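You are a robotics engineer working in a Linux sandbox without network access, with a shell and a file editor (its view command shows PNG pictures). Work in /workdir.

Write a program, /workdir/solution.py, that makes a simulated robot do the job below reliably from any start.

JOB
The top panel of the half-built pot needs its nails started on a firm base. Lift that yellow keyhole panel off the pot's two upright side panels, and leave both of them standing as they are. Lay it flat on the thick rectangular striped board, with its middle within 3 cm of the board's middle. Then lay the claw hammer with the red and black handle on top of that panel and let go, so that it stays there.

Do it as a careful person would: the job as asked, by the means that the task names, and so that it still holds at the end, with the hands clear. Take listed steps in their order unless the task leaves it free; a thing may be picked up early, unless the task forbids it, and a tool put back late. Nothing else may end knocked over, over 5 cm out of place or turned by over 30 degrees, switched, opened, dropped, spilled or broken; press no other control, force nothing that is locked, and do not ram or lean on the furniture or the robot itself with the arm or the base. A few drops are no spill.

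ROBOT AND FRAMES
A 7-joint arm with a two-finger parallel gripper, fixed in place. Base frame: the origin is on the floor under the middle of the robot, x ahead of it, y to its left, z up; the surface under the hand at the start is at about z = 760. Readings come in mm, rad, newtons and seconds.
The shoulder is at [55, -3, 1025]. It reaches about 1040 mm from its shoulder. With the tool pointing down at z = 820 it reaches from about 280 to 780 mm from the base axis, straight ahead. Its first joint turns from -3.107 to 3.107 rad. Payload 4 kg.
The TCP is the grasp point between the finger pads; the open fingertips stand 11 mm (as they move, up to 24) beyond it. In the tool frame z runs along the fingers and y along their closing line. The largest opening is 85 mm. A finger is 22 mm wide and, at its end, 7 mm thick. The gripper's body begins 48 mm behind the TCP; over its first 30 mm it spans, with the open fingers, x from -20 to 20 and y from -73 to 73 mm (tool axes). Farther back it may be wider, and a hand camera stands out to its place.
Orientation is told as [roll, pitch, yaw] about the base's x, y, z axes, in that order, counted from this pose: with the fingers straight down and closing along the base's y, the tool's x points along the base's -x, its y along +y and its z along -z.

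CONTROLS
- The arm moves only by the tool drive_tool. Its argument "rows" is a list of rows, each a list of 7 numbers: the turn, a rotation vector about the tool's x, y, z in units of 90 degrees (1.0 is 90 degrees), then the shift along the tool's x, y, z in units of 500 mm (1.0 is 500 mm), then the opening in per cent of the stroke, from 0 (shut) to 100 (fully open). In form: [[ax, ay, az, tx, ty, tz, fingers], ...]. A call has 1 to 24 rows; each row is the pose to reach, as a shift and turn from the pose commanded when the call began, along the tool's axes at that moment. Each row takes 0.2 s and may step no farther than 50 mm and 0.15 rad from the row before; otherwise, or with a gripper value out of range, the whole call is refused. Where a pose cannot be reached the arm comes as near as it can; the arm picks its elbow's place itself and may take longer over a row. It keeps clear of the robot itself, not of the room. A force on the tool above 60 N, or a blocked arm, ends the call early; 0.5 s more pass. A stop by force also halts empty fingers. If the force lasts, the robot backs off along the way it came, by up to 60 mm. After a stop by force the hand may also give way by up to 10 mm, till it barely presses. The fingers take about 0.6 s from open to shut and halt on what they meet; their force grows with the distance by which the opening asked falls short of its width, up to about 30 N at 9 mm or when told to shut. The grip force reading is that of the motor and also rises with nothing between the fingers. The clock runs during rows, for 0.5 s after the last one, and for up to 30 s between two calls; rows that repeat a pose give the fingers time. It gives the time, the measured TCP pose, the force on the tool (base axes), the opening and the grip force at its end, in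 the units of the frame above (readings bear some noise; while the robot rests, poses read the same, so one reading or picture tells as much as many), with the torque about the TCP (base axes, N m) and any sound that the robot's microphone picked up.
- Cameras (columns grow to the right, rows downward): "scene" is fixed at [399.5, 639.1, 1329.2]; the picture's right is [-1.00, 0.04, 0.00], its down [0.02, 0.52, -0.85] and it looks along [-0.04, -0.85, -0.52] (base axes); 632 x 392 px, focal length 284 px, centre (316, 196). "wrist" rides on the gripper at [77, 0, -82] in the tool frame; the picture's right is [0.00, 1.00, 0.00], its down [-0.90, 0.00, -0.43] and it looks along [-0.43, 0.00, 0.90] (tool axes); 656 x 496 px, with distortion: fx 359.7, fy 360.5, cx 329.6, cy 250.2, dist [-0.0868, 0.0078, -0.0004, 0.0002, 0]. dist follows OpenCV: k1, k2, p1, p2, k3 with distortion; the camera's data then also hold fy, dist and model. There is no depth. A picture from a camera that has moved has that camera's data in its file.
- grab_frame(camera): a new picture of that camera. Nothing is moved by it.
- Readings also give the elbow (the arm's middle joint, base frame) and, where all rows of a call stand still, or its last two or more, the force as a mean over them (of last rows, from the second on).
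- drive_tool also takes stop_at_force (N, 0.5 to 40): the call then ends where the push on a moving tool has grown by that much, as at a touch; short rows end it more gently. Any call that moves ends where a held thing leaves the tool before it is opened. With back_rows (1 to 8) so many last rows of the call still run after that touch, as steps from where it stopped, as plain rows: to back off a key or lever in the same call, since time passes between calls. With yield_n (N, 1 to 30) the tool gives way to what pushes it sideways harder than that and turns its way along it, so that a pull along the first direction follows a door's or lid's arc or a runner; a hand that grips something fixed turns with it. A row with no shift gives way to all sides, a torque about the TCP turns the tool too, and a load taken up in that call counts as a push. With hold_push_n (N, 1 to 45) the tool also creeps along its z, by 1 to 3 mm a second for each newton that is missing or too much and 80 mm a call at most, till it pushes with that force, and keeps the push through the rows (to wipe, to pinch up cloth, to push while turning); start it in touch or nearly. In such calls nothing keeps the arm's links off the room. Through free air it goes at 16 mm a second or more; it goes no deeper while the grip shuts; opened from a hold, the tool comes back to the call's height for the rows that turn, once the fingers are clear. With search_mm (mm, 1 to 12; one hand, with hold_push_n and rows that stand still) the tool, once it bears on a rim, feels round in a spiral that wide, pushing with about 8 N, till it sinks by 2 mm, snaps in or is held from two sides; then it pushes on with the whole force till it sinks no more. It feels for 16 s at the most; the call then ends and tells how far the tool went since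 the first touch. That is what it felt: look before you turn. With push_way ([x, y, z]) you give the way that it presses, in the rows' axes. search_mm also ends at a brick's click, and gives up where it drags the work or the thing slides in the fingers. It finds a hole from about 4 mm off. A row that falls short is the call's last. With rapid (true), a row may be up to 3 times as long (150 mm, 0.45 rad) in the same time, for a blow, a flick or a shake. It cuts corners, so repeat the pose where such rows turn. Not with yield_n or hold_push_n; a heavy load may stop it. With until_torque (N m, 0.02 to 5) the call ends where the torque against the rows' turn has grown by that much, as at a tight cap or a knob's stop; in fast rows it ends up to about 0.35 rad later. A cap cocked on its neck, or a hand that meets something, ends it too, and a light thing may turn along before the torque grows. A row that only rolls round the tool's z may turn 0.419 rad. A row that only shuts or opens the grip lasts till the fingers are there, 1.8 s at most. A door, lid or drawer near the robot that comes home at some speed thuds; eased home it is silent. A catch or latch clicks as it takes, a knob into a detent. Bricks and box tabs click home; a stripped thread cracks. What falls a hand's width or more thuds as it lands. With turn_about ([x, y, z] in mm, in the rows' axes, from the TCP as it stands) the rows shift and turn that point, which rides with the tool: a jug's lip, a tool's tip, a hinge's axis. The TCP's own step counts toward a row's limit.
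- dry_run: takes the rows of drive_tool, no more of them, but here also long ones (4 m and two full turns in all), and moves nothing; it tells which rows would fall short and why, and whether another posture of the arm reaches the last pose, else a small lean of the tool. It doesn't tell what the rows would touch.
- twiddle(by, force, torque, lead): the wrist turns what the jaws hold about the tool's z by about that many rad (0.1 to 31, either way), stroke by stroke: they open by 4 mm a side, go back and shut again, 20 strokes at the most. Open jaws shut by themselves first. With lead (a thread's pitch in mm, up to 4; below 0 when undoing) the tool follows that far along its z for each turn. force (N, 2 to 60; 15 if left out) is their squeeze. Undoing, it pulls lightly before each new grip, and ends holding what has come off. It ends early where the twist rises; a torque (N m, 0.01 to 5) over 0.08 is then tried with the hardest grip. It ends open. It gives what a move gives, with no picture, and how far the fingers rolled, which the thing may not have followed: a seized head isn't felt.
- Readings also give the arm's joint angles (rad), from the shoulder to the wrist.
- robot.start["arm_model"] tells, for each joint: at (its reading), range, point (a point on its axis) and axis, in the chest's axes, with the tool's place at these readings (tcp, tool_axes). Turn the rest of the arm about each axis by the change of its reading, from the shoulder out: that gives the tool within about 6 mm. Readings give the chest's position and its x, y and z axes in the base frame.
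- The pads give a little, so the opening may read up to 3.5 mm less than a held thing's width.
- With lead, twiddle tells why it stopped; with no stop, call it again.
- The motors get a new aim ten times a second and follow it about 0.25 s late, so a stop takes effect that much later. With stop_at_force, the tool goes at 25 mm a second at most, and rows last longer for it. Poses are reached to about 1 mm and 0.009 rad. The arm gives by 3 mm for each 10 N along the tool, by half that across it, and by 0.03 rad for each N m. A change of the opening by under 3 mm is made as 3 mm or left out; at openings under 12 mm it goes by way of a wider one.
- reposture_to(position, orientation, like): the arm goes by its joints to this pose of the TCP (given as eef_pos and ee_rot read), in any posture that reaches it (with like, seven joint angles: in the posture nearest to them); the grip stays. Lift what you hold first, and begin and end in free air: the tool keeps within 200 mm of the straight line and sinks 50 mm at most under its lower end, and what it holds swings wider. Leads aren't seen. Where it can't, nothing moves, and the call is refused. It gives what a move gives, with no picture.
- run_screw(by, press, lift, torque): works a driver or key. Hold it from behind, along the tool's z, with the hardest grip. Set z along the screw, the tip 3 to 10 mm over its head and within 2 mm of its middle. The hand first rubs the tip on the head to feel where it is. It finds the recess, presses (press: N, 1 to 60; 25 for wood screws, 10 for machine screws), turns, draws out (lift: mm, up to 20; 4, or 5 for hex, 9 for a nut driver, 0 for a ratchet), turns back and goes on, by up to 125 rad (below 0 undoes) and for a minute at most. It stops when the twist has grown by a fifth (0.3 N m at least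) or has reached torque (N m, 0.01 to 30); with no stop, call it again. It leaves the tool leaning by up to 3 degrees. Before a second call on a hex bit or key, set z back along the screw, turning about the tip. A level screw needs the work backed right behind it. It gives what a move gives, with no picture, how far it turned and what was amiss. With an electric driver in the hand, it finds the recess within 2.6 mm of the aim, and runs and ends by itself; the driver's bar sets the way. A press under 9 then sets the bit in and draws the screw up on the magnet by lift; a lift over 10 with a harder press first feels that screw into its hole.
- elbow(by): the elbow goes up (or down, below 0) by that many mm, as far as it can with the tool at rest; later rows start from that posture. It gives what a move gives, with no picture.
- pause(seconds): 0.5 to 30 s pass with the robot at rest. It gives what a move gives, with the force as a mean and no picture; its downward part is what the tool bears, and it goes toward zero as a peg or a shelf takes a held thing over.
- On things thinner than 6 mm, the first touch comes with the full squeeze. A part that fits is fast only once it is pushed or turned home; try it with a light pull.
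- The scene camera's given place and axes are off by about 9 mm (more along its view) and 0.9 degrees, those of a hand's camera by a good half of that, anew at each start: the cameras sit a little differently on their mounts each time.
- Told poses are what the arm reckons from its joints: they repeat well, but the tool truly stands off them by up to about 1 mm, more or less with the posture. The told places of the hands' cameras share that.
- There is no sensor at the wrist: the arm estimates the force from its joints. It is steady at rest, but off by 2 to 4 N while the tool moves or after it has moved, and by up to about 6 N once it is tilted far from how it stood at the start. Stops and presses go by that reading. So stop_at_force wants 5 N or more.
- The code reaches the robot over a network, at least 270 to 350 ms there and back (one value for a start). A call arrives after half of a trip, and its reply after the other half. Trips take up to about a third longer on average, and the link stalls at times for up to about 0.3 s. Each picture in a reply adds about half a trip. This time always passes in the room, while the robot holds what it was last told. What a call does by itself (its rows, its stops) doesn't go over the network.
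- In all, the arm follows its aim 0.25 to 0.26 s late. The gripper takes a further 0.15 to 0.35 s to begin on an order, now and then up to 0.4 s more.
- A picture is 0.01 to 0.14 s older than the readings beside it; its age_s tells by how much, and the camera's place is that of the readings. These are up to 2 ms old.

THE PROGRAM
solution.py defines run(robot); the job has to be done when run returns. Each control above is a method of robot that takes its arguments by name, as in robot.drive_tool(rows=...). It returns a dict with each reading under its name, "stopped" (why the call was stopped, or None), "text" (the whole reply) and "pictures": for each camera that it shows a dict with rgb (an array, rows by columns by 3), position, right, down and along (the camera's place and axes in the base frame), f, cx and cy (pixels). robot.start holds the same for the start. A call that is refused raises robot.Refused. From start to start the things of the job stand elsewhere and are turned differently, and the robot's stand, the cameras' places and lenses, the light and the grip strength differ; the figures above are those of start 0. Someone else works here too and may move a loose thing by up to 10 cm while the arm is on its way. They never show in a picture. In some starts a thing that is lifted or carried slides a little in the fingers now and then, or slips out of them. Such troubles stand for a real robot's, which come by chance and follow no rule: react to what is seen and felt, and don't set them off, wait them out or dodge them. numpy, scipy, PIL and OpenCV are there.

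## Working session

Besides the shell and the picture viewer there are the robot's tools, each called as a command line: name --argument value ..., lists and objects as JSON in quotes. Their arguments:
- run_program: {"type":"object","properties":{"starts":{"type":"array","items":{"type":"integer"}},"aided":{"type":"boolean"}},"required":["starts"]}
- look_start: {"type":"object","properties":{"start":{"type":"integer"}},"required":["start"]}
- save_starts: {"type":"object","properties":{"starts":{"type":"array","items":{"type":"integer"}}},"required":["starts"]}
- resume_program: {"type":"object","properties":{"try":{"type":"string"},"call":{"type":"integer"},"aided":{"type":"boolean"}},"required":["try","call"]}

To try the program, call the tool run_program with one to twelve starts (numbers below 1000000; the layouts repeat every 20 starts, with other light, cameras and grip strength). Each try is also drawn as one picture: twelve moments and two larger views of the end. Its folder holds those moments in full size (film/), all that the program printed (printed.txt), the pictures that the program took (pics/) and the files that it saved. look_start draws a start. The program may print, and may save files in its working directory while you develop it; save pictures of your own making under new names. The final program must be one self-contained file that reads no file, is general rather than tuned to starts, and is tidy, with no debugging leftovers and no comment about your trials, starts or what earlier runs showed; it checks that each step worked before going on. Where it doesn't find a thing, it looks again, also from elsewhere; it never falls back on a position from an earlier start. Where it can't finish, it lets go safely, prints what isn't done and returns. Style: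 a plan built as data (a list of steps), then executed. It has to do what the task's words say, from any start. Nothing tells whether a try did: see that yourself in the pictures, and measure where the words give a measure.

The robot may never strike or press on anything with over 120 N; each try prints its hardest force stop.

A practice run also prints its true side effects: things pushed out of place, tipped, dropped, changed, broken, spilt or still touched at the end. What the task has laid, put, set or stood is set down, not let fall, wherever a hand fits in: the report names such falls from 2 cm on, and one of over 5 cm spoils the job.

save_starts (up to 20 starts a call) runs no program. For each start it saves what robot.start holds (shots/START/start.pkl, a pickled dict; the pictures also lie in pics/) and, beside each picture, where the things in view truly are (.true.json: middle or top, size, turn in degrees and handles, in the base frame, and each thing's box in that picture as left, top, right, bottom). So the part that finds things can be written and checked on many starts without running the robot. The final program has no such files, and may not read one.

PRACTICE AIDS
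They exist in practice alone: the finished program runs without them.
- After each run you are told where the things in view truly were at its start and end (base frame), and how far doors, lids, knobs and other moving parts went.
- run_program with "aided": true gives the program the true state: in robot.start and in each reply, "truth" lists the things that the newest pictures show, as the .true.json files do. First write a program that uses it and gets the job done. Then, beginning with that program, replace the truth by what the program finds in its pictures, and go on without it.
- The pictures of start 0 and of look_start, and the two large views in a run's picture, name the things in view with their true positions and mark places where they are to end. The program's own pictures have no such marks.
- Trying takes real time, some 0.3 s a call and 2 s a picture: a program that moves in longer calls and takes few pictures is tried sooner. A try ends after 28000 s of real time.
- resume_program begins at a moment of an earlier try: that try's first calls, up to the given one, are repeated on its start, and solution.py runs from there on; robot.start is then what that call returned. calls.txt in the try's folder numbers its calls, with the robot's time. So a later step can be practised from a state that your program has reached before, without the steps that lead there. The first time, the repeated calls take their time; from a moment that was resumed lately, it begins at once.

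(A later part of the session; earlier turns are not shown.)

View /workdir/pics/m_scene_0.png

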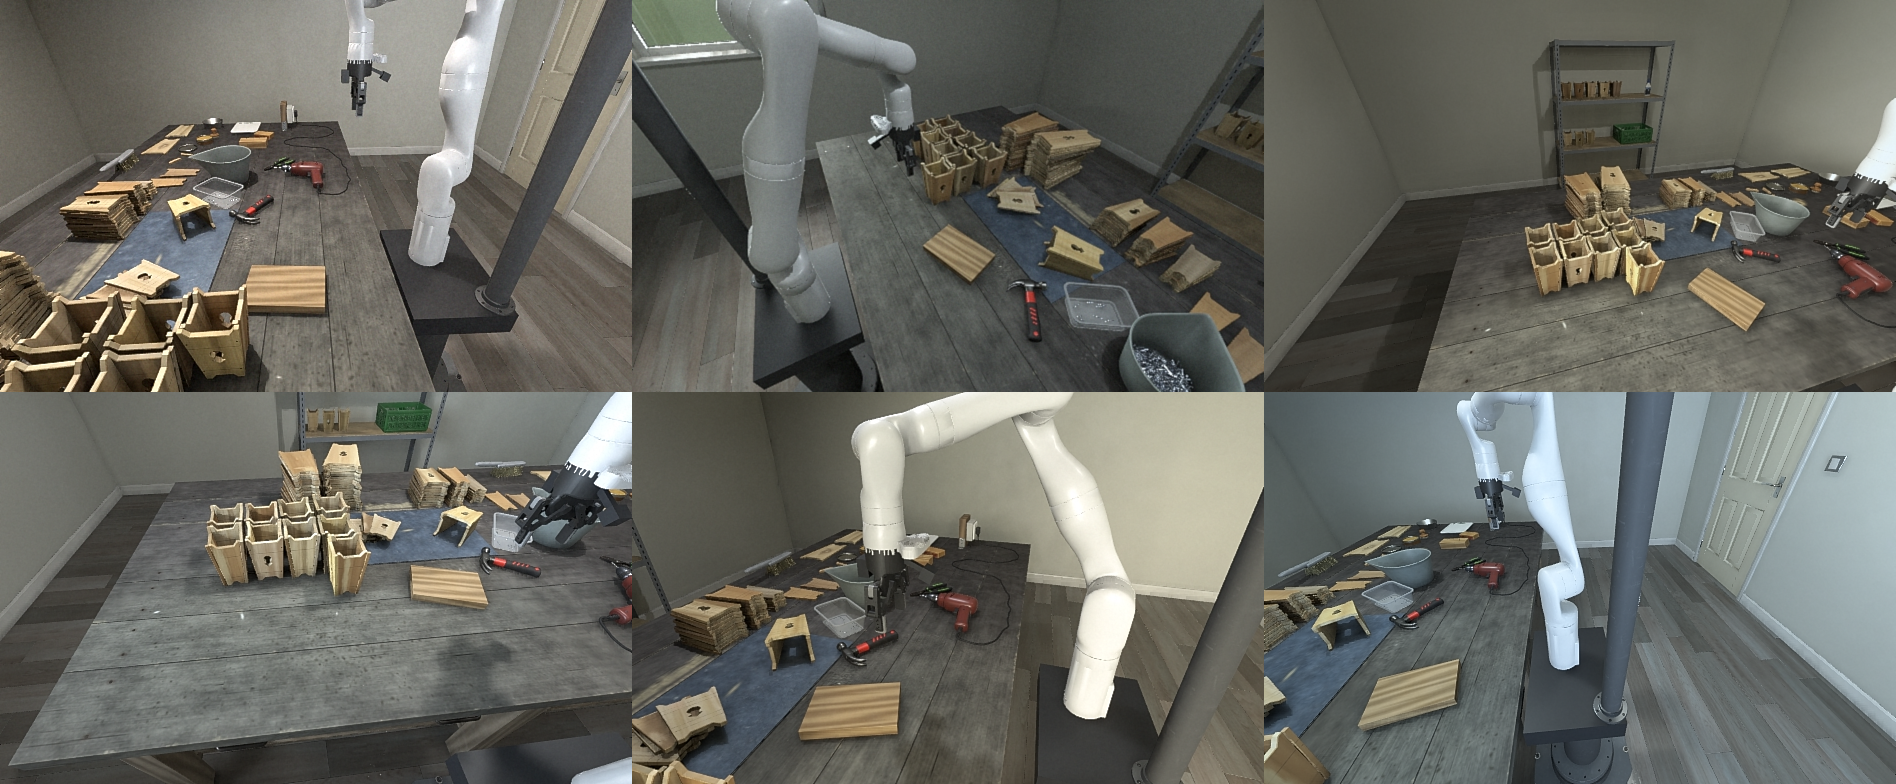

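View /workdir/pics/m_wrist_0.png

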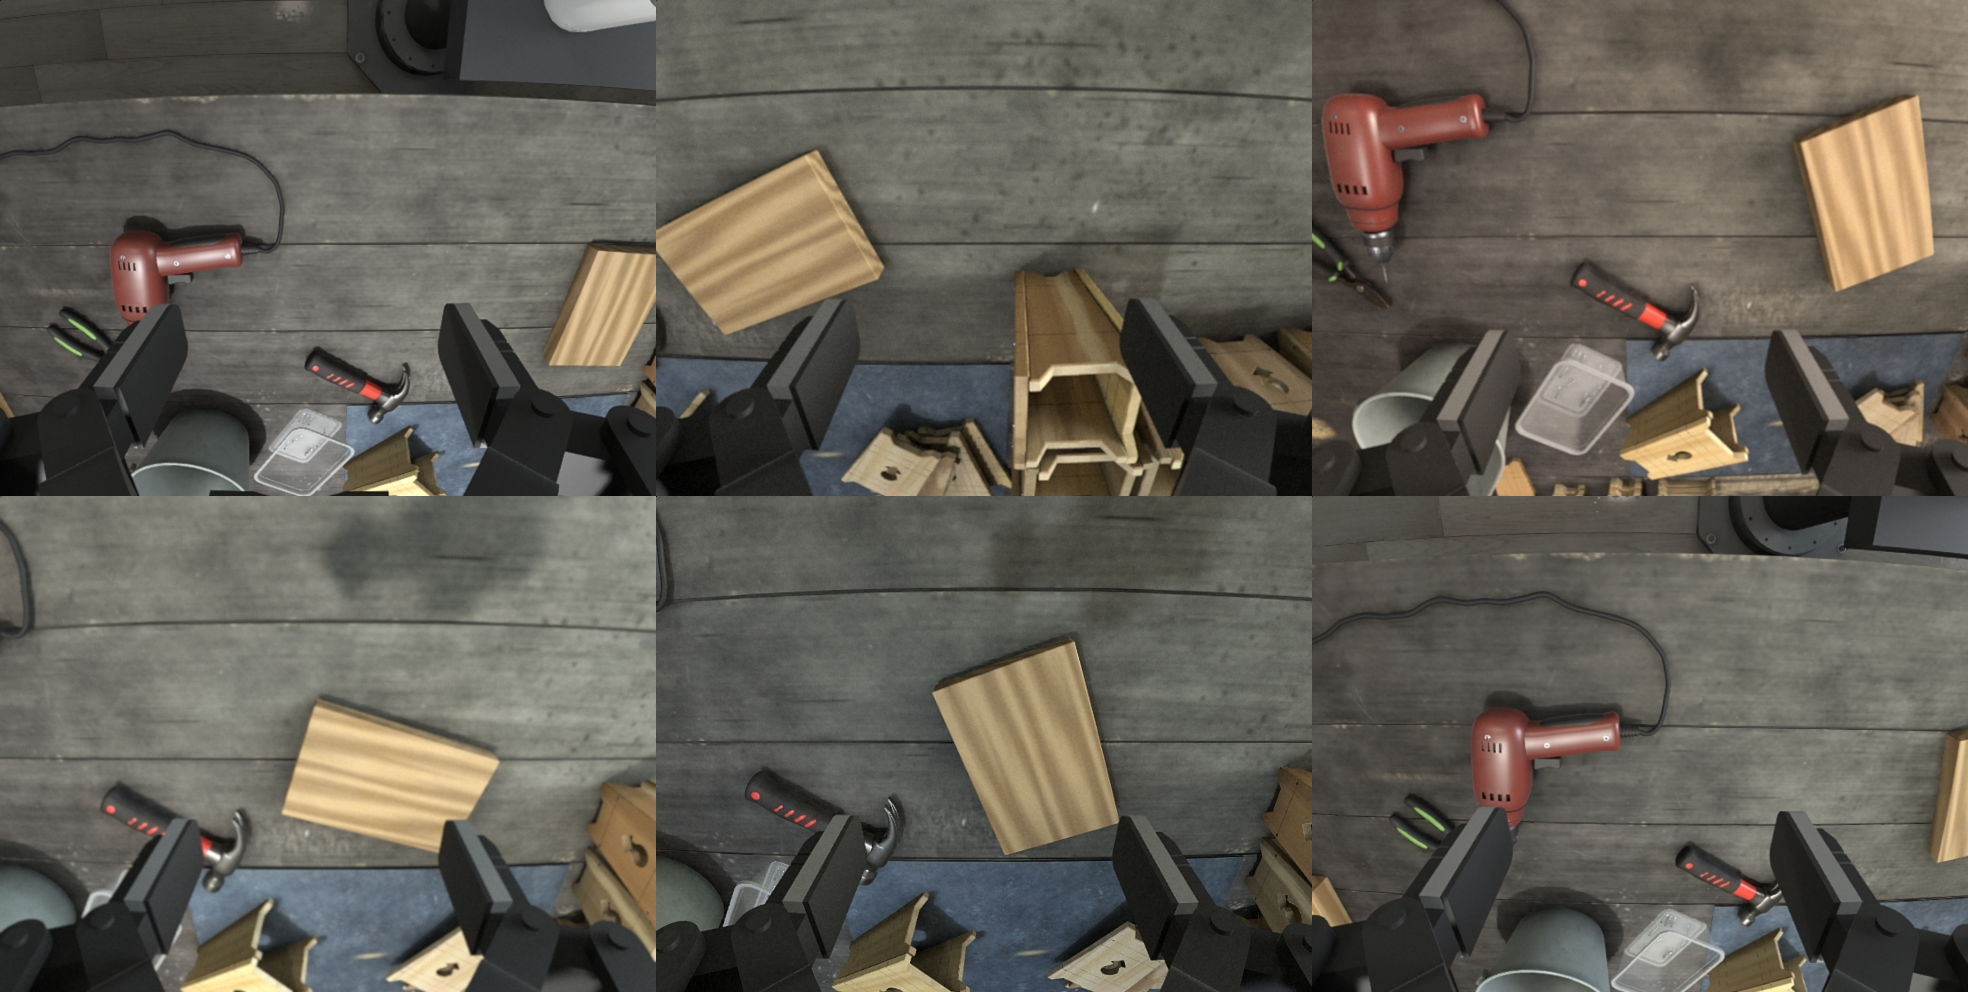

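View /workdir/pics/m_scene_12.png

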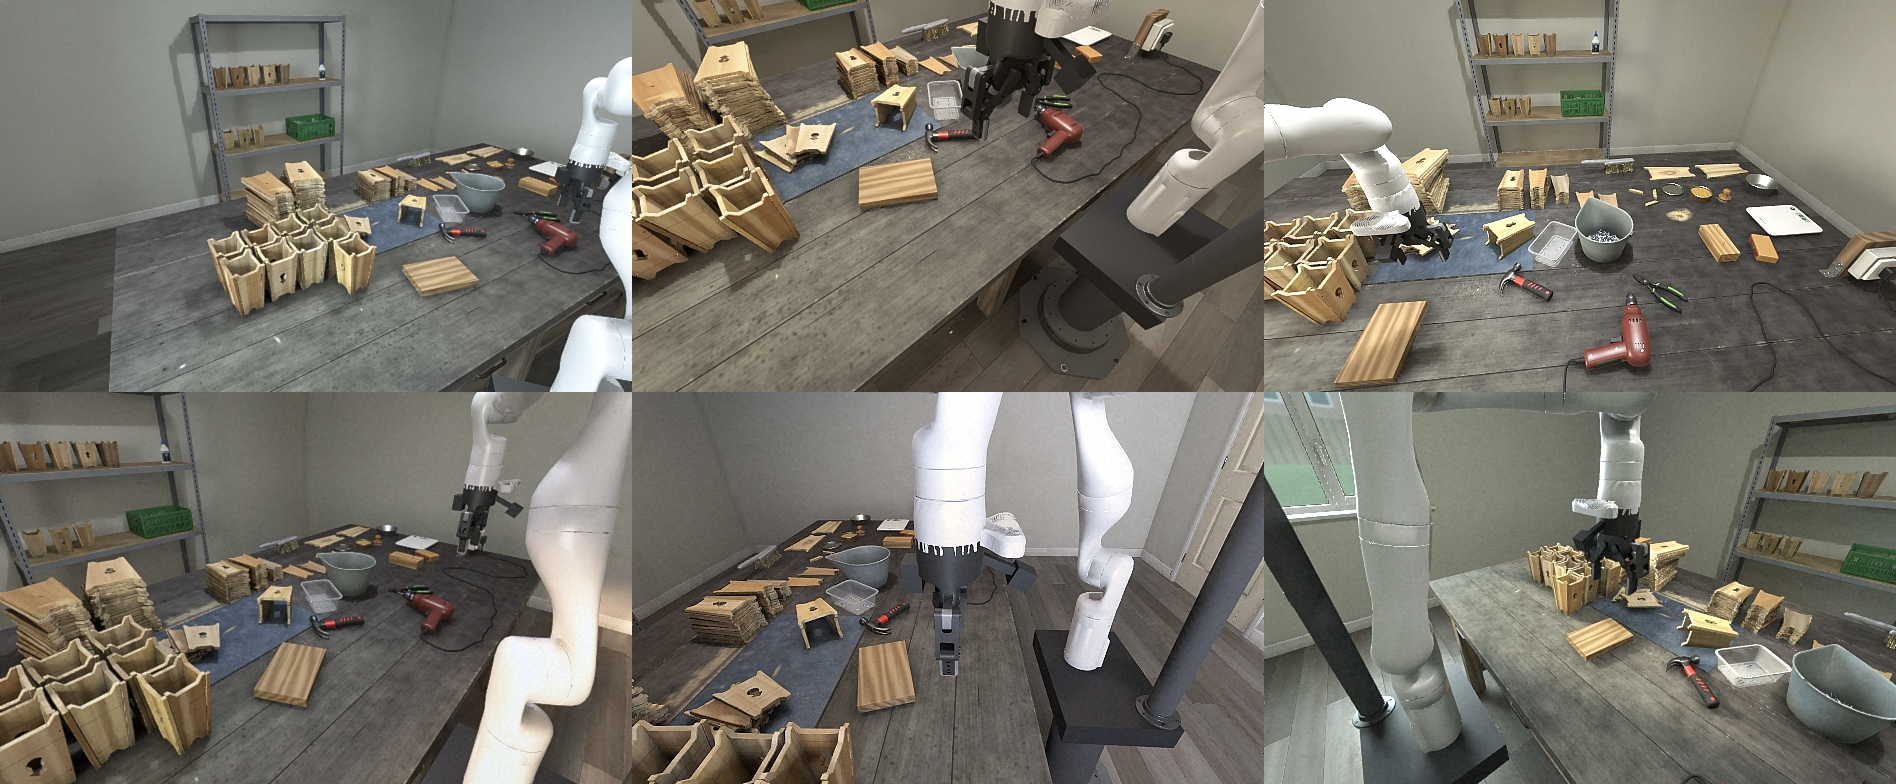

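```bash
cd /workdir; mkdir -p dev; cat > dev/base.py <<'E'
import numpy as np, cv2, pickle
from scipy.spatial.transform import Rotation as Rot
R0=np.diag([-1.,1.,-1.])
def unit(v):
    v=np.asarray(v,float); return v/np.linalg.norm(v)
def rot_of(rpy): return Rot.from_euler('xyz',rpy).as_matrix()@R0
def rpy_of(R): return Rot.from_matrix(R@R0).as_euler('xyz')
def frame(z,xhint):
    z=unit(z); x=unit(np.asarray(xhint,float)-np.dot(xhint,z)*z); return np.column_stack([x,np.cross(z,x),z])
def heading(a): return np.array([np.cos(a),np.sin(a),0.])
CAM_AT=np.array([77.,0,-82]); CAM_AX=np.array([[0,1.,0],[-.9024,0,-.4309],[-.4309,0,.9024]]).T
def view_pose(target,az,el,dist,flip=False,off=0.2):
    """camera looks along heading az, el below the horizon; target is off rad above the picture's middle"""
    d=np.cos(el)*heading(az)-np.array([0,0,np.sin(el)])
    side=np.cross([0,0,1.],heading(az))*(-1 if flip else 1)
    along=Rot.from_rotvec(-side*off).apply(d)
    C=np.column_stack([side,np.cross(along,side),along])
    R=C@CAM_AX.T
    return np.asarray(target)-dist*d-R@CAM_AT,R
class Arm:
    def __init__(s,start):
        m=start['arm_model']; s.at=np.array(m['at']); s.rng=np.array(m['range'])
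        c=np.array(start['chest position']); A=np.array(start['chest axes']).T
        s.pt=np.array(m['point'])@A.T+c; s.ax=np.array(m['axis'])@A.T; s.ax/=np.linalg.norm(s.ax,axis=1)[:,None]
        s.tcp=A@np.array(m['tcp'])+c; s.R=Rot.from_matrix(A@np.array(m['tool_axes']).T).as_matrix()
    def fk(s,q):
        R=np.eye(3); t=np.zeros(3); P=[];A=[]
        Rs=Rot.from_rotvec(s.ax*(q-s.at)[:,None]).as_matrix()
        for i in range(7):
            P.append(R@s.pt[i]+t);A.append(R@s.ax[i])
            t=t+R@(s.pt[i]-Rs[i]@s.pt[i]); R=R@Rs[i]
        return R@s.tcp+t,R@s.R,np.array(P),np.array(A)
    def ik(s,p,R,q,n=80):
        q=np.array(q,float)
        for _ in range(n):
            t,T,P,A=s.fk(q)
            e=np.r_[p-t,300*Rot.from_matrix(R@T.T).as_rotvec()]
            if np.linalg.norm(e)<.3: return q
            J=np.vstack([np.cross(A,t-P).T,300*A.T])
            dq=J.T@np.linalg.solve(J@J.T+200*np.eye(6),e)
            dq*=min(1,.3/np.abs(dq).max())
            q=np.clip(q+dq,s.rng[:,0]+.03,s.rng[:,1]-.03)
        return None
E
cat > dev/ex1.py <<'E'
def run(robot):
    tr={t['name']:t for t in robot.start['truth']}
    print(robot.start['truth'])
    c=np.array(tr['drilled keyhole panel']['centre']); h=np.array(tr['claw hammer']['centre']);b=np.array(tr['scrap board']['centre'])
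    arm=Arm(robot.start); q=np.array(robot.start['joint angles'])
    D=np.radians
    views=[(c,-12,55,420,0),(c,-12,55,260,0),(c,-52,55,220,0),(c,-52,35,250,0),(c,38,45,230,0),(c,-12,68,210,0),(c,-12,85,230,1),(c,-52,25,250,1),(c,38,25,250,1),(c,-52,80,200,1),(h,-12,80,260,0),(h,57,60,230,0),(h,-33,50,230,0),(b,0,80,300,0)]
    out=[]
    for t,az,el,d,fl in views:
        p,R=view_pose(t,D(az),D(el),d,fl)
        qq=arm.ik(p,R,q)
        print(az,el,d,fl,p.round(),rpy_of(R).round(2),None if qq is None else qq.round(2))
        if p[2]<885 and t is c or p[2]<830: print('low'); continue
        try:
            r=robot.reposture_to(position=p.tolist(),orientation=rpy_of(R).tolist())
        except robot.Refused as e:
            print('refused',e); continue
        print(r['text']); q=np.array(r['joint angles'])
        r=robot.grab_frame(camera='wrist'); out.append(r)
    print(r.keys(), r['text'])
    pickle.dump(out,open('views.pkl','wb'))
E
cat dev/base.py dev/ex1.py > solution.py
python3 - <<'E'
import sys; sys.path.insert(0,'dev')
from base import *
st=pickle.load(open('shots/0/start.pkl','rb'))
arm=Arm(st); q=np.array(st['joint angles']); D=np.radians
c=np.array([812,-177,836.]);h=np.array([593,-238,773.]);b=np.array([468,134,772.])
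views=[(c,-12,55,420,0),(c,-12,55,260,0),(c,-52,55,220,0),(c,-52,35,250,0),(c,38,45,230,0),(c,-12,68,210,0),(c,-12,85,230,1),(c,-52,25,250,1),(c,38,25,250,1),(c,-52,80,200,1),(h,-12,80,260,0),(h,57,60,230,0),(h,-33,50,230,0),(b,0,80,300,0)]
for t,az,el,d,fl in views:
    p,R=view_pose(t,D(az),D(el),d,fl)
    qq=arm.ik(p,R,q,200)
    print(az,el,d,fl,p.round(),R[:,2].round(2),None if qq is None else qq.round(2))
E
```

```text
-12 55 420 0 [ 675. -148. 1131.] [ 0.35 -0.07 -0.93] [-0.13  0.52  0.24  0.96 -0.16  1.31 -3.02]
-12 55 260 0 [ 765. -167. 1000.] [ 0.35 -0.07 -0.93] [-0.16  0.8   0.2   0.87 -0.19  1.12 -3.02]
-52 55 220 0 [ 797. -157.  967.] [ 0.22 -0.28 -0.93] None
-52 35 250 0 [ 755. -104.  968.] [ 0.4  -0.52 -0.76] None
38 45 230 0 [ 769. -211.  968.] [ 0.41  0.32 -0.86] [-0.58  0.99 -0.33  0.68 -0.21  1.24 -2.  ]
-12 68 210 0 [ 821. -179.  960.] [ 0.14 -0.03 -0.99] None
-12 85 230 1 [ 747. -163.  962.] [ 0.32 -0.07 -0.95] [-0.5   0.88 -0.67  0.98  0.59  1.11 -0.28]
-52 25 250 1 [713. -50. 850.] [ 0.6  -0.77 -0.19] [ 0.24  1.17 -0.24  1.6   1.88  1.46 -2.7 ]
38 25 250 1 [ 685. -276.  850.] [ 0.77  0.6  -0.19] None
-52 80 200 1 [ 768. -121.  927.] [ 0.25 -0.32 -0.91] [-0.24  0.95 -0.54  0.93  0.84  1.19 -1.22]
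-12 80 260 0 [ 618. -243.  942.] [-0.07  0.01 -1.  ] [-0.46  0.87 -0.14  0.85  0.12  1.49 -3.  ]
57 60 230 0 [ 583. -253.  914.] [ 0.15  0.23 -0.96] [-0.75  0.77 -0.3   1.21 -0.08  1.17 -1.58]
-33 50 230 0 [ 557. -215.  909.] [ 0.37 -0.24 -0.9 ] [-0.01  0.47  0.48  1.9  -0.35  0.39 -3.02]
0 80 300 0 [487. 134. 980.] [-0.07  0.   -1.  ] [ 0.86  0.54  0.92  1.54 -0.44  1.35 -3.02]
```

```bash
cd /workdir; cat > dev/ex1.py <<'E'
def run(robot):
    tr={t['name']:t for t in robot.start['truth']}
    c=np.array(tr['drilled keyhole panel']['centre']); h=np.array(tr['claw hammer']['centre']);b=np.array(tr['scrap board']['centre'])
    arm=Arm(robot.start); q=np.array(robot.start['joint angles'])
    D=np.radians
    views=[(c,-12,65,380,1),(c,-12,85,230,1),(c,-52,80,200,1),(c,-52,50,230,1),(c,-52,33,280,1),(c,-12,50,260,1),(c,38,50,240,1),(c,20,80,200,1),(h,-12,90,330,1),(h,57,75,230,1),(h,-33,60,230,1),(b,0,85,300,1)]
    out=[]
    for t,az,el,d,fl in views:
        p,R=view_pose(t,D(az),D(el),d,fl)
        qq=arm.ik(p,R,q)
        print(az,el,d,fl,p.round(),rpy_of(R).round(2),None if qq is None else qq.round(2))
        if p[2]<885 and t is c or p[2]<830: print('low'); continue
        try:
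            r=robot.reposture_to(position=p.tolist(),orientation=rpy_of(R).tolist())
        except robot.Refused as e:
            print('refused',e); continue
        print(r['text']); q=np.array(r['joint angles'])
        r=robot.grab_frame(camera='wrist'); out.append(r)
    print(r.keys(), r['text'])
    pickle.dump(out,open('views.pkl','wb'))
E
cat dev/base.py dev/ex1.py > solution.py
```

```text
(no output)
```

run_program --starts '[0]' --aided true

```text
start 0: the program ran to its end; ended at 53 s after 24 calls; force stops 0; side effects: work panel doesn't lie flat; picture: runs/002_start0/film.png
truly, at the start (base frame, mm): drilled keyhole panel middle [812.0, -177.0, 836.0], turned 38.0 degrees; scrap board middle [468.0, 134.0, 772.0], turned -94.0 degrees; claw hammer middle [593.0, -238.0, 773.0], turned -123.0 degrees; plain panel middle [841.0, -146.0, 798.0], turned 123.0 degrees; plain panel middle [776.0, -197.0, 798.0], turned 133.0 degrees; drill trigger middle [399.0, -479.0, 785.0], slid to -0.0 (shut 0.0, open 8.0); electric drill middle [410.0, -472.0, 784.0], turned -8.0 degrees
truly, at the end (base frame, mm): drilled keyhole panel middle [812.0, -177.0, 836.0], turned 38.0 degrees; scrap board middle [468.0, 134.0, 772.0], turned -94.0 degrees; claw hammer middle [593.0, -238.0, 773.0], turned -123.0 degrees; plain panel middle [841.0, -146.0, 798.0], turned 123.0 degrees; plain panel middle [776.0, -197.0, 798.0], turned 133.0 degrees; wooden pot middle [572.0, 303.0, 841.0], turned -88.0 degrees; wooden pot middle [673.0, 318.0, 842.0], turned -89.0 degrees; wooden pot middle [664.0, 422.0, 841.0], turned -88.0 degrees
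truly, parts that move: drill trigger slides from 0 (shut) to 8 (open) mm: -0 at the start, -0 to -0 on the way, -0 at the end; drill chuck turns from 0 (shut) to 360 (open) degrees: -0 at the start, -0 to -0 on the way, -0 at the end; pliers handle turns from 0 (shut) to 30 (open) degrees: 0 at the start, 0 to 0 on the way, 0 at the end
grasp_force: 0.0
joint angles: [-0.417, 1.051, 0.716, 1.196, 1.559, -1.499, -1.072]
elbow: [393.1, -155.0, 1230.2]
chest position: [-0.1, 0.0, 1024.9]
chest axes: [[1.0, -0.0001, 0.0], [0.0001, 1.0, 0.0], [0.0, 0.0, 1.0]]
20 80 200 1 [ 745. -201.  927.] [ 0.    0.42 -2.79] [-0.02  0.99  1.    1.04  1.95 -1.31 -1.88]
t: 31.4
eef_pos: [745.0, -201.1, 927.1]
ee_rot: [0.0, 0.419, -2.789]
ft_force: [-0.7, -0.5, 0.7]
moment: [0.07, -0.25, -0.09]
width: 85.1
grasp_force: 0.0
joint angles: [-0.077, 0.941, 0.817, 1.035, 2.1, -1.23, -1.916]
elbow: [401.0, -34.0, 1269.1]
chest position: [-0.1, 0.0, 1024.9]
chest axes: [[1.0, 0.0, 0.0], [0.0, 1.0, 0.0], [0.0, 0.0, 1.0]]
-12 90 330 1 [ 539. -227. 1005.] [0.   0.25 2.93] [ 0.22  0.59  1.17  1.55  2.41 -1.2  -2.3 ]
t: 34.5
eef_pos: [539.4, -226.4, 1004.9]
ee_rot: [-0.003, 0.25, 2.932]
ft_force: [-0.5, -2.0, 0.4]
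moment: [0.35, -0.2, 0.2]
width: 85.1
grasp_force: 0.0
joint angles: [0.234, 0.599, 1.197, 1.555, 2.382, -1.211, -2.281]
elbow: [298.0, 47.0, 1368.8]
chest position: [-0.1, 0.0, 1024.9]
chest axes: [[1.0, 0.0, 0.0], [0.0, 1.0, 0.0], [0.0, 0.0, 1.0]]
57 75 230 1 [ 546. -311.  886.] [-0.    0.51 -2.15] [-0.52  0.91  0.63  1.22  2.2  -1.48 -0.88]
t: 39.9
eef_pos: [545.4, -311.3, 886.7]
ee_rot: [-0.003, 0.504, -2.147]
ft_force: [1.8, -1.2, 0.8]
moment: [-0.06, 0.12, 0.18]
width: 85.1
grasp_force: 0.0
joint angles: [-0.667, 0.86, 0.323, 1.206, 2.405, -1.367, -0.99]
elbow: [308.1, -203.1, 1297.2]
chest position: [-0.1, 0.0, 1024.9]
chest axes: [[1.0, 0.0, 0.0], [0.0, 1.0, 0.0], [0.0, 0.0, 1.0]]
-33 60 230 1 [ 498. -176.  860.] [0.   0.77 2.57] [ 0.21  0.56  0.59  2.46  0.07 -0.54 -0.46]
t: 47.3
eef_pos: [497.8, -176.6, 859.9]
ee_rot: [0.002, 0.773, 2.571]
ft_force: [-0.6, -0.3, 1.1]
moment: [0.16, -0.05, 0.11]
width: 85.1
grasp_force: 0.2
joint angles: [0.387, 0.646, 0.862, 2.47, 0.37, -0.586, -0.789]
elbow: [300.9, 90.1, 1358.0]
chest position: [-0.1, 0.0, 1024.9]
chest axes: [[1.0, 0.0, 0.0], [0.0, 1.0, 0.0], [0.0, 0.0, 1.0]]
0 85 300 1 [396. 134. 968.] [0.   0.33 3.14] [ 1.38  0.02  0.9   2.18  0.22  0.66 -0.64]
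t: 52.5
eef_pos: [395.4, 134.7, 968.5]
ee_rot: [0.0, 0.337, -3.14]
ft_force: [-1.6, -1.3, -0.4]
moment: [0.17, -0.4, 0.06]
width: 85.1
grasp_force: 0.0
joint angles: [0.632, 0.031, 0.119, 2.166, 0.258, 0.663, -0.693]
elbow: [74.1, 4.1, 1445.0]
chest position: [-0.1, 0.0, 1024.9]
chest axes: [[1.0, 0.0, 0.0], [0.0, 1.0, 0.0], [0.0, 0.0, 1.0]]
dict_keys(['stopped', 'text', 'taken', 'truth', 'pictures']) taken
```

```bash
cd /workdir; ls runs/002_start0 runs/002_start0/pics; cat runs/002_start0/calls.txt | cut -c1-200; grep -E "refused|low|^-?[0-9]+ [0-9]+ [0-9]+ 1" runs/002_start0/printed.txt
cat > dev/mont.py <<'E'
import sys
from PIL import Image
def mont(files,out,cols=3,scale=1):
    ims=[Image.open(f).convert('RGB') if isinstance(f,str) else Image.fromarray(f) for f in files]
    w=max(i.size[0] for i in ims);h=max(i.size[1] for i in ims)
    rows=(len(ims)+cols-1)//cols
    o=Image.new('RGB',(w*cols,h*rows))
    for i,m in enumerate(ims): o.paste(m,((i%cols)*w,(i//cols)*h))
    if scale!=1: o=o.resize((int(o.size[0]*scale),int(o.size[1]*scale)),Image.LANCZOS)
    o.save(out)
if __name__=='__main__':
    mont(sys.argv[4:],sys.argv[1],int(sys.argv[2]),float(sys.argv[3]))
E
python3 dev/mont.py pics/a.png 3 1 $(ls runs/002_start0/pics/*wrist.png | head -6);  python3 dev/mont.py pics/b.png 3 1 $(ls runs/002_start0/pics/*wrist.png | tail -n +7)
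```

```text
runs/002_start0:
calls.txt
film
film.png
pics
printed.txt
solution.py
views.pkl

runs/002_start0/pics:
000_scene.json
000_scene.png
000_wrist.json
000_wrist.png
003_wrist.json
003_wrist.png
005_wrist.json
005_wrist.png
008_wrist.json
008_wrist.png
010_wrist.json
010_wrist.png
013_wrist.json
013_wrist.png
015_wrist.json
015_wrist.png
018_wrist.json
018_wrist.png
020_wrist.json
020_wrist.png
023_wrist.json
023_wrist.png
026_wrist.json
026_wrist.png
029_wrist.json
029_wrist.png
032_wrist.json
032_wrist.png
1 5.5 s reposture_to
2 5.9 s grab_frame
3 8.8 s reposture_to
4 9.3 s grab_frame
5 12.6 s reposture_to
6 12.9 s grab_frame
7 16.0 s reposture_to
8 16.5 s grab_frame
9 18.7 s reposture_to
10 19.1 s grab_frame
11 23.0 s reposture_to
12 23.4 s grab_frame
13 27.3 s reposture_to
14 27.7 s grab_frame
15 31.4 s reposture_to
16 31.9 s grab_frame
17 34.5 s reposture_to
18 34.9 s grab_frame
19 39.9 s reposture_to
20 40.2 s grab_frame
21 47.3 s reposture_to
22 47.7 s grab_frame
23 52.5 s reposture_to
24 53.0 s grab_frame
-12 65 380 1 [ 647. -142. 1068.] [0.   0.68 2.93] [-0.73  0.36 -0.65  1.66  0.45  0.54 -0.33]
-12 85 230 1 [ 747. -163.  962.] [0.   0.33 2.93] [-0.54  0.9  -0.78  0.98  0.69  1.14 -0.32]
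-52 80 200 1 [ 768. -121.  927.] [-0.    0.42  2.23] [ 0.01  0.89  0.1   0.94  0.27  1.05 -0.96]
-52 50 230 1 [734. -77. 902.] [0.   0.94 2.23] [ 0.74  1.03  0.96  1.55  0.19  0.4  -1.36]
-52 33 280 1 [700. -33. 889.] [0.   1.24 2.23] [ 1.06  1.37  1.24  1.69  0.16  0.32 -1.67]
-12 50 260 1 [ 669. -147.  925.] [0.   0.94 2.93] [ 0.5   0.87  1.18  2.1   0.88 -0.86 -1.25]
38 50 240 1 [ 707. -259.  909.] [ 0.    0.94 -2.48] [-0.5   1.01  0.53  1.19  1.68 -1.4  -1.07]
20 80 200 1 [ 745. -201.  927.] [ 0.    0.42 -2.79] [-0.02  0.99  1.    1.04  1.95 -1.31 -1.88]
-12 90 330 1 [ 539. -227. 1005.] [0.   0.25 2.93] [ 0.22  0.59  1.17  1.55  2.41 -1.2  -2.3 ]
57 75 230 1 [ 546. -311.  886.] [-0.    0.51 -2.15] [-0.52  0.91  0.63  1.22  2.2  -1.48 -0.88]
-33 60 230 1 [ 498. -176.  860.] [0.   0.77 2.57] [ 0.21  0.56  0.59  2.46  0.07 -0.54 -0.46]
0 85 300 1 [396. 134. 968.] [0.   0.33 3.14] [ 1.38  0.02  0.9   2.18  0.22  0.66 -0.64]
```

View /workdir/pics/a.png

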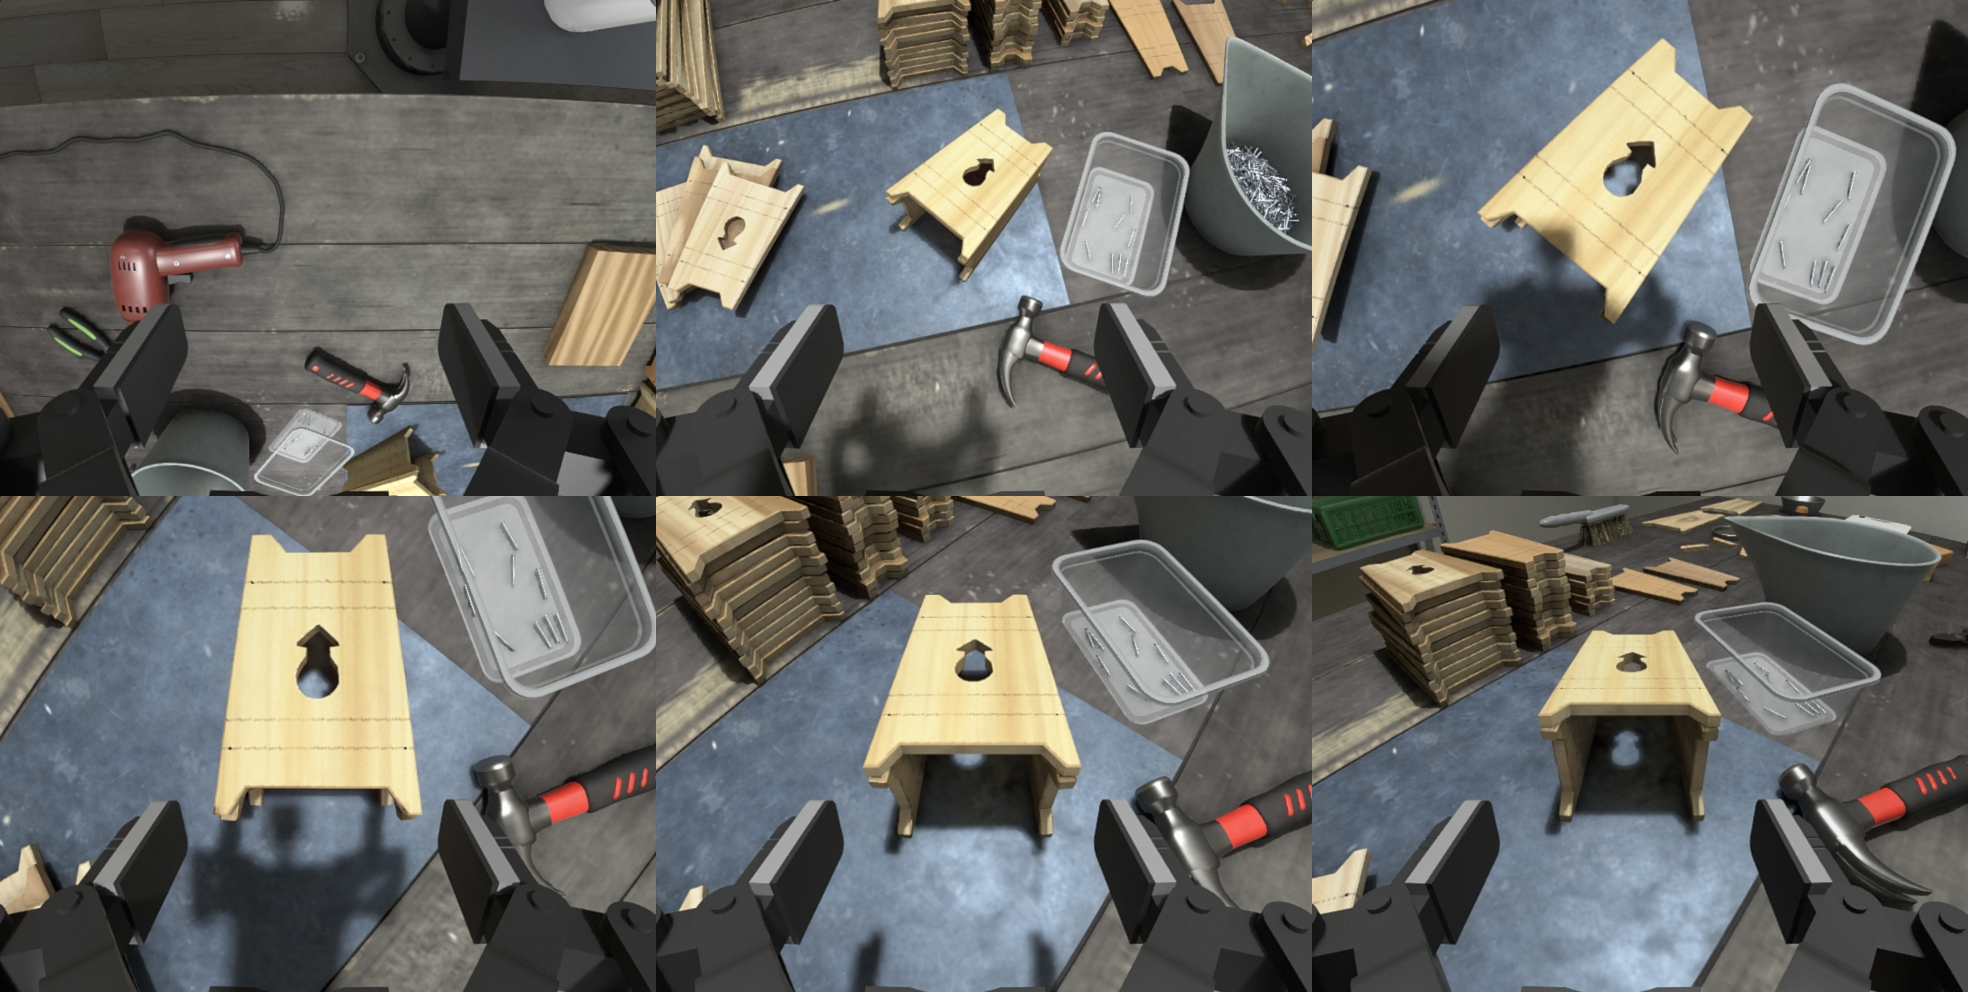

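View /workdir/pics/b.png

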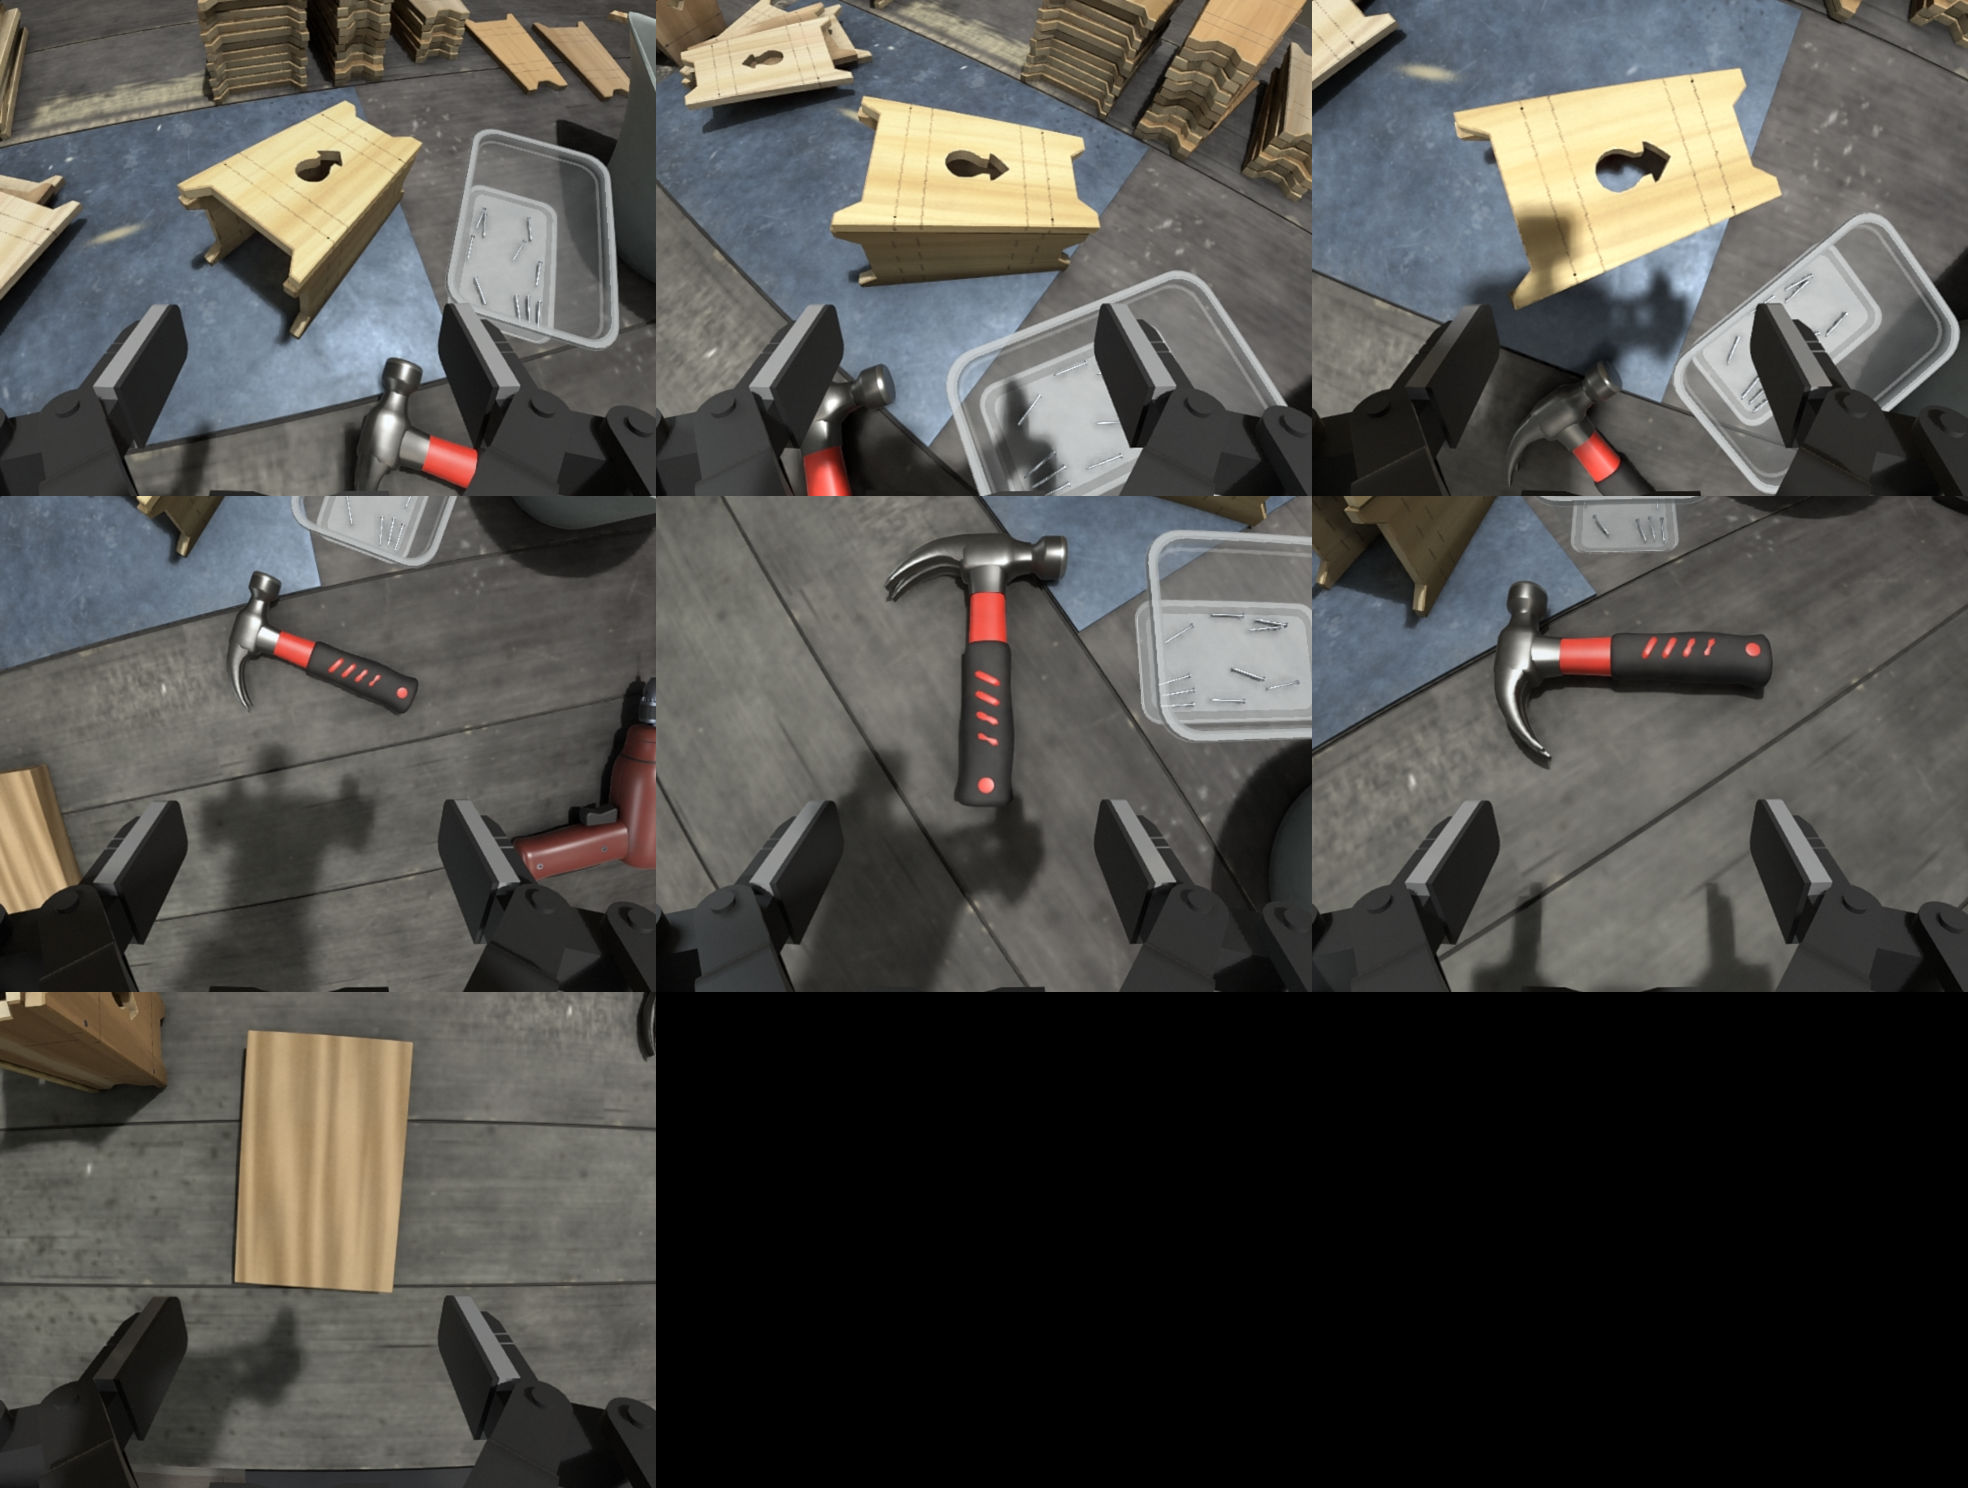

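```bash
cd /workdir; cat > dev/camlib.py <<'E'
import numpy as np, cv2
def project(pic,P):
    P=np.asarray(P,float)-pic['position']
    z=P@pic['along']; x=P@pic['right']/z; y=P@pic['down']/z
    if 'dist' in pic:
        k1,k2,p1,p2,k3=pic['dist']; r=x*x+y*y; g=1+r*(k1+r*(k2+r*k3))
        x,y=x*g+2*p1*x*y+p2*(r+2*x*x),y*g+p1*(r+2*y*y)+2*p2*x*y
    return np.stack([pic['cx']+pic['f']*x,pic['cy']+pic.get('fy',pic['f'])*y],-1)
def rectify(pic,o,ex,ey,hx,hy,s):
    u,v=np.meshgrid(np.arange(-hx,hx,1/s),np.arange(hy,-hy,-1/s))
    uv=project(pic,o+u[...,None]*ex+v[...,None]*ey).astype(np.float32)
    return cv2.remap(pic['rgb'],uv[...,0]-.0,uv[...,1]-.0,cv2.INTER_CUBIC)
E
python3 - <<'E'
import sys; sys.path.insert(0,'dev')
from base import *; from camlib import *; from mont import mont
V=pickle.load(open('runs/002_start0/views.pkl','rb'))
D=np.radians
ex=heading(D(38)); ey=np.cos(D(10))*heading(D(128))+np.array([0,0,np.sin(D(10))]); n=np.cross(ex,ey)
o=np.array([812,-177,836.])+5*n
ims=[]
for i in (1,2,7):
    im=rectify(V[i]['pictures']['wrist'],o,ex,ey,65,95,5).copy()
    for x in range(-60,61,10):
        for y in range(-90,91,10):
            cv2.circle(im,((x+65)*5,(95-y)*5),2 if (x and y) else 3,(255,0,0),-1)
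    ims.append(im)
mont(ims,'pics/a.png',3)
print(V[2]['pictures']['wrist'].keys(), V[2]['truth'])
E
```

```text
dict_keys(['position', 'right', 'down', 'along', 'f', 'cx', 'cy', 'fy', 'dist', 'model', 'age_s', 'rgb']) [{'name': 'drilled keyhole panel', 'centre': [812.0, -177.0, 836.0], 'size': [106.0, 160.0, 10.0], 'yaw': 38.0, 'tilt': 10, 'foot_top_z': [818.0, 855.0]}, {'name': 'scrap board', 'centre': [468.0, 134.0, 772.0], 'size': [130.0, 200.0, 25.0], 'yaw': -94.0, 'tilt': 0, 'foot_top_z': [760.0, 785.0]}, {'name': 'claw hammer', 'centre': [593.0, -238.0, 773.0], 'size': [173.0, 115.0, 26.0], 'yaw': -123.0, 'tilt': 3, 'foot_top_z': [757.0, 790.0]}, {'name': 'plain panel', 'centre': [841.0, -146.0, 798.0], 'size': [83.0, 160.0, 10.0], 'yaw': 123.0, 'tilt': 90, 'foot_top_z': [750.0, 846.0]}, {'name': 'plain panel', 'centre': [776.0, -197.0, 798.0], 'size': [83.0, 160.0, 10.0], 'yaw': 133.0, 'tilt': 90, 'foot_top_z': [750.0, 846.0]}, {'name': 'rubber mat', 'centre': [828.0, 6.0, 761.0], 'size': [519.0, 326.0, 3.0], 'yaw': -90.0, 'tilt': 0, 'foot_top_z': [760.0, 763.0]}, {'name': 'nail', 'centre': [722.0, -291.0, 763.0], 'size': [4.0, 4.0, 25.0], 'yaw': -3.0, 'tilt': 88, 'foot_top_z': [761.0, 766.0]}, {'name': 'nail', 'centre': [762.0, -299.0, 763.0], 'size': [4.0, 4.0, 25.0], 'yaw': -32.0, 'tilt': 88, 'foot_top_z': [761.0, 766.0]}, {'name': 'clear tub', 'centre': [748.0, -328.0, 789.0], 'size': [113.0, 168.0, 58.0], 'yaw': -121.0, 'tilt': 0, 'foot_top_z': [760.0, 818.0]}, {'name': 'nail', 'centre': [781.0, -321.0, 763.0], 'size': [4.0, 4.0, 25.0], 'yaw': -13.0, 'tilt': 88, 'foot_top_z': [761.0, 766.0]}, {'name': 'nail', 'centre': [700.0, -315.0, 763.0], 'size': [4.0, 4.0, 25.0], 'yaw': -15.0, 'tilt': 88, 'foot_top_z': [761.0, 766.0]}, {'name': 'drilled keyhole panel',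 'centre': [821.0, 111.0, 799.0], 'size': [106.0, 160.0, 10.0], 'yaw': -118.0, 'tilt': 10, 'foot_top_z': [778.0, 819.0]}, {'name': 'nail', 'centre': [697.0, -323.0, 763.0], 'size': [4.0, 4.0, 25.0], 'yaw': -22.0, 'tilt': 88, 'foot_top_z': [761.0, 766.0]}, {'name': 'nail', 'centre': [750.0, -340.0, 763.0], 'size': [4.0, 4.0, 25.0], 'yaw': -50.0, 'tilt': 88, 'foot_top_z': [761.0, 766.0]}, {'name': 'nail', 'centre': [691.0, -329.0, 763.0], 'size': [4.0, 4.0, 25.0], 'yaw': -28.0, 'tilt': 88, 'foot_top_z': [761.0, 766.0]}, {'name': 'nail', 'centre': [725.0, -347.0, 763.0], 'size': [4.0, 4.0, 25.0], 'yaw': -34.0, 'tilt': 88, 'foot_top_z': [761.0, 766.0]}]
```

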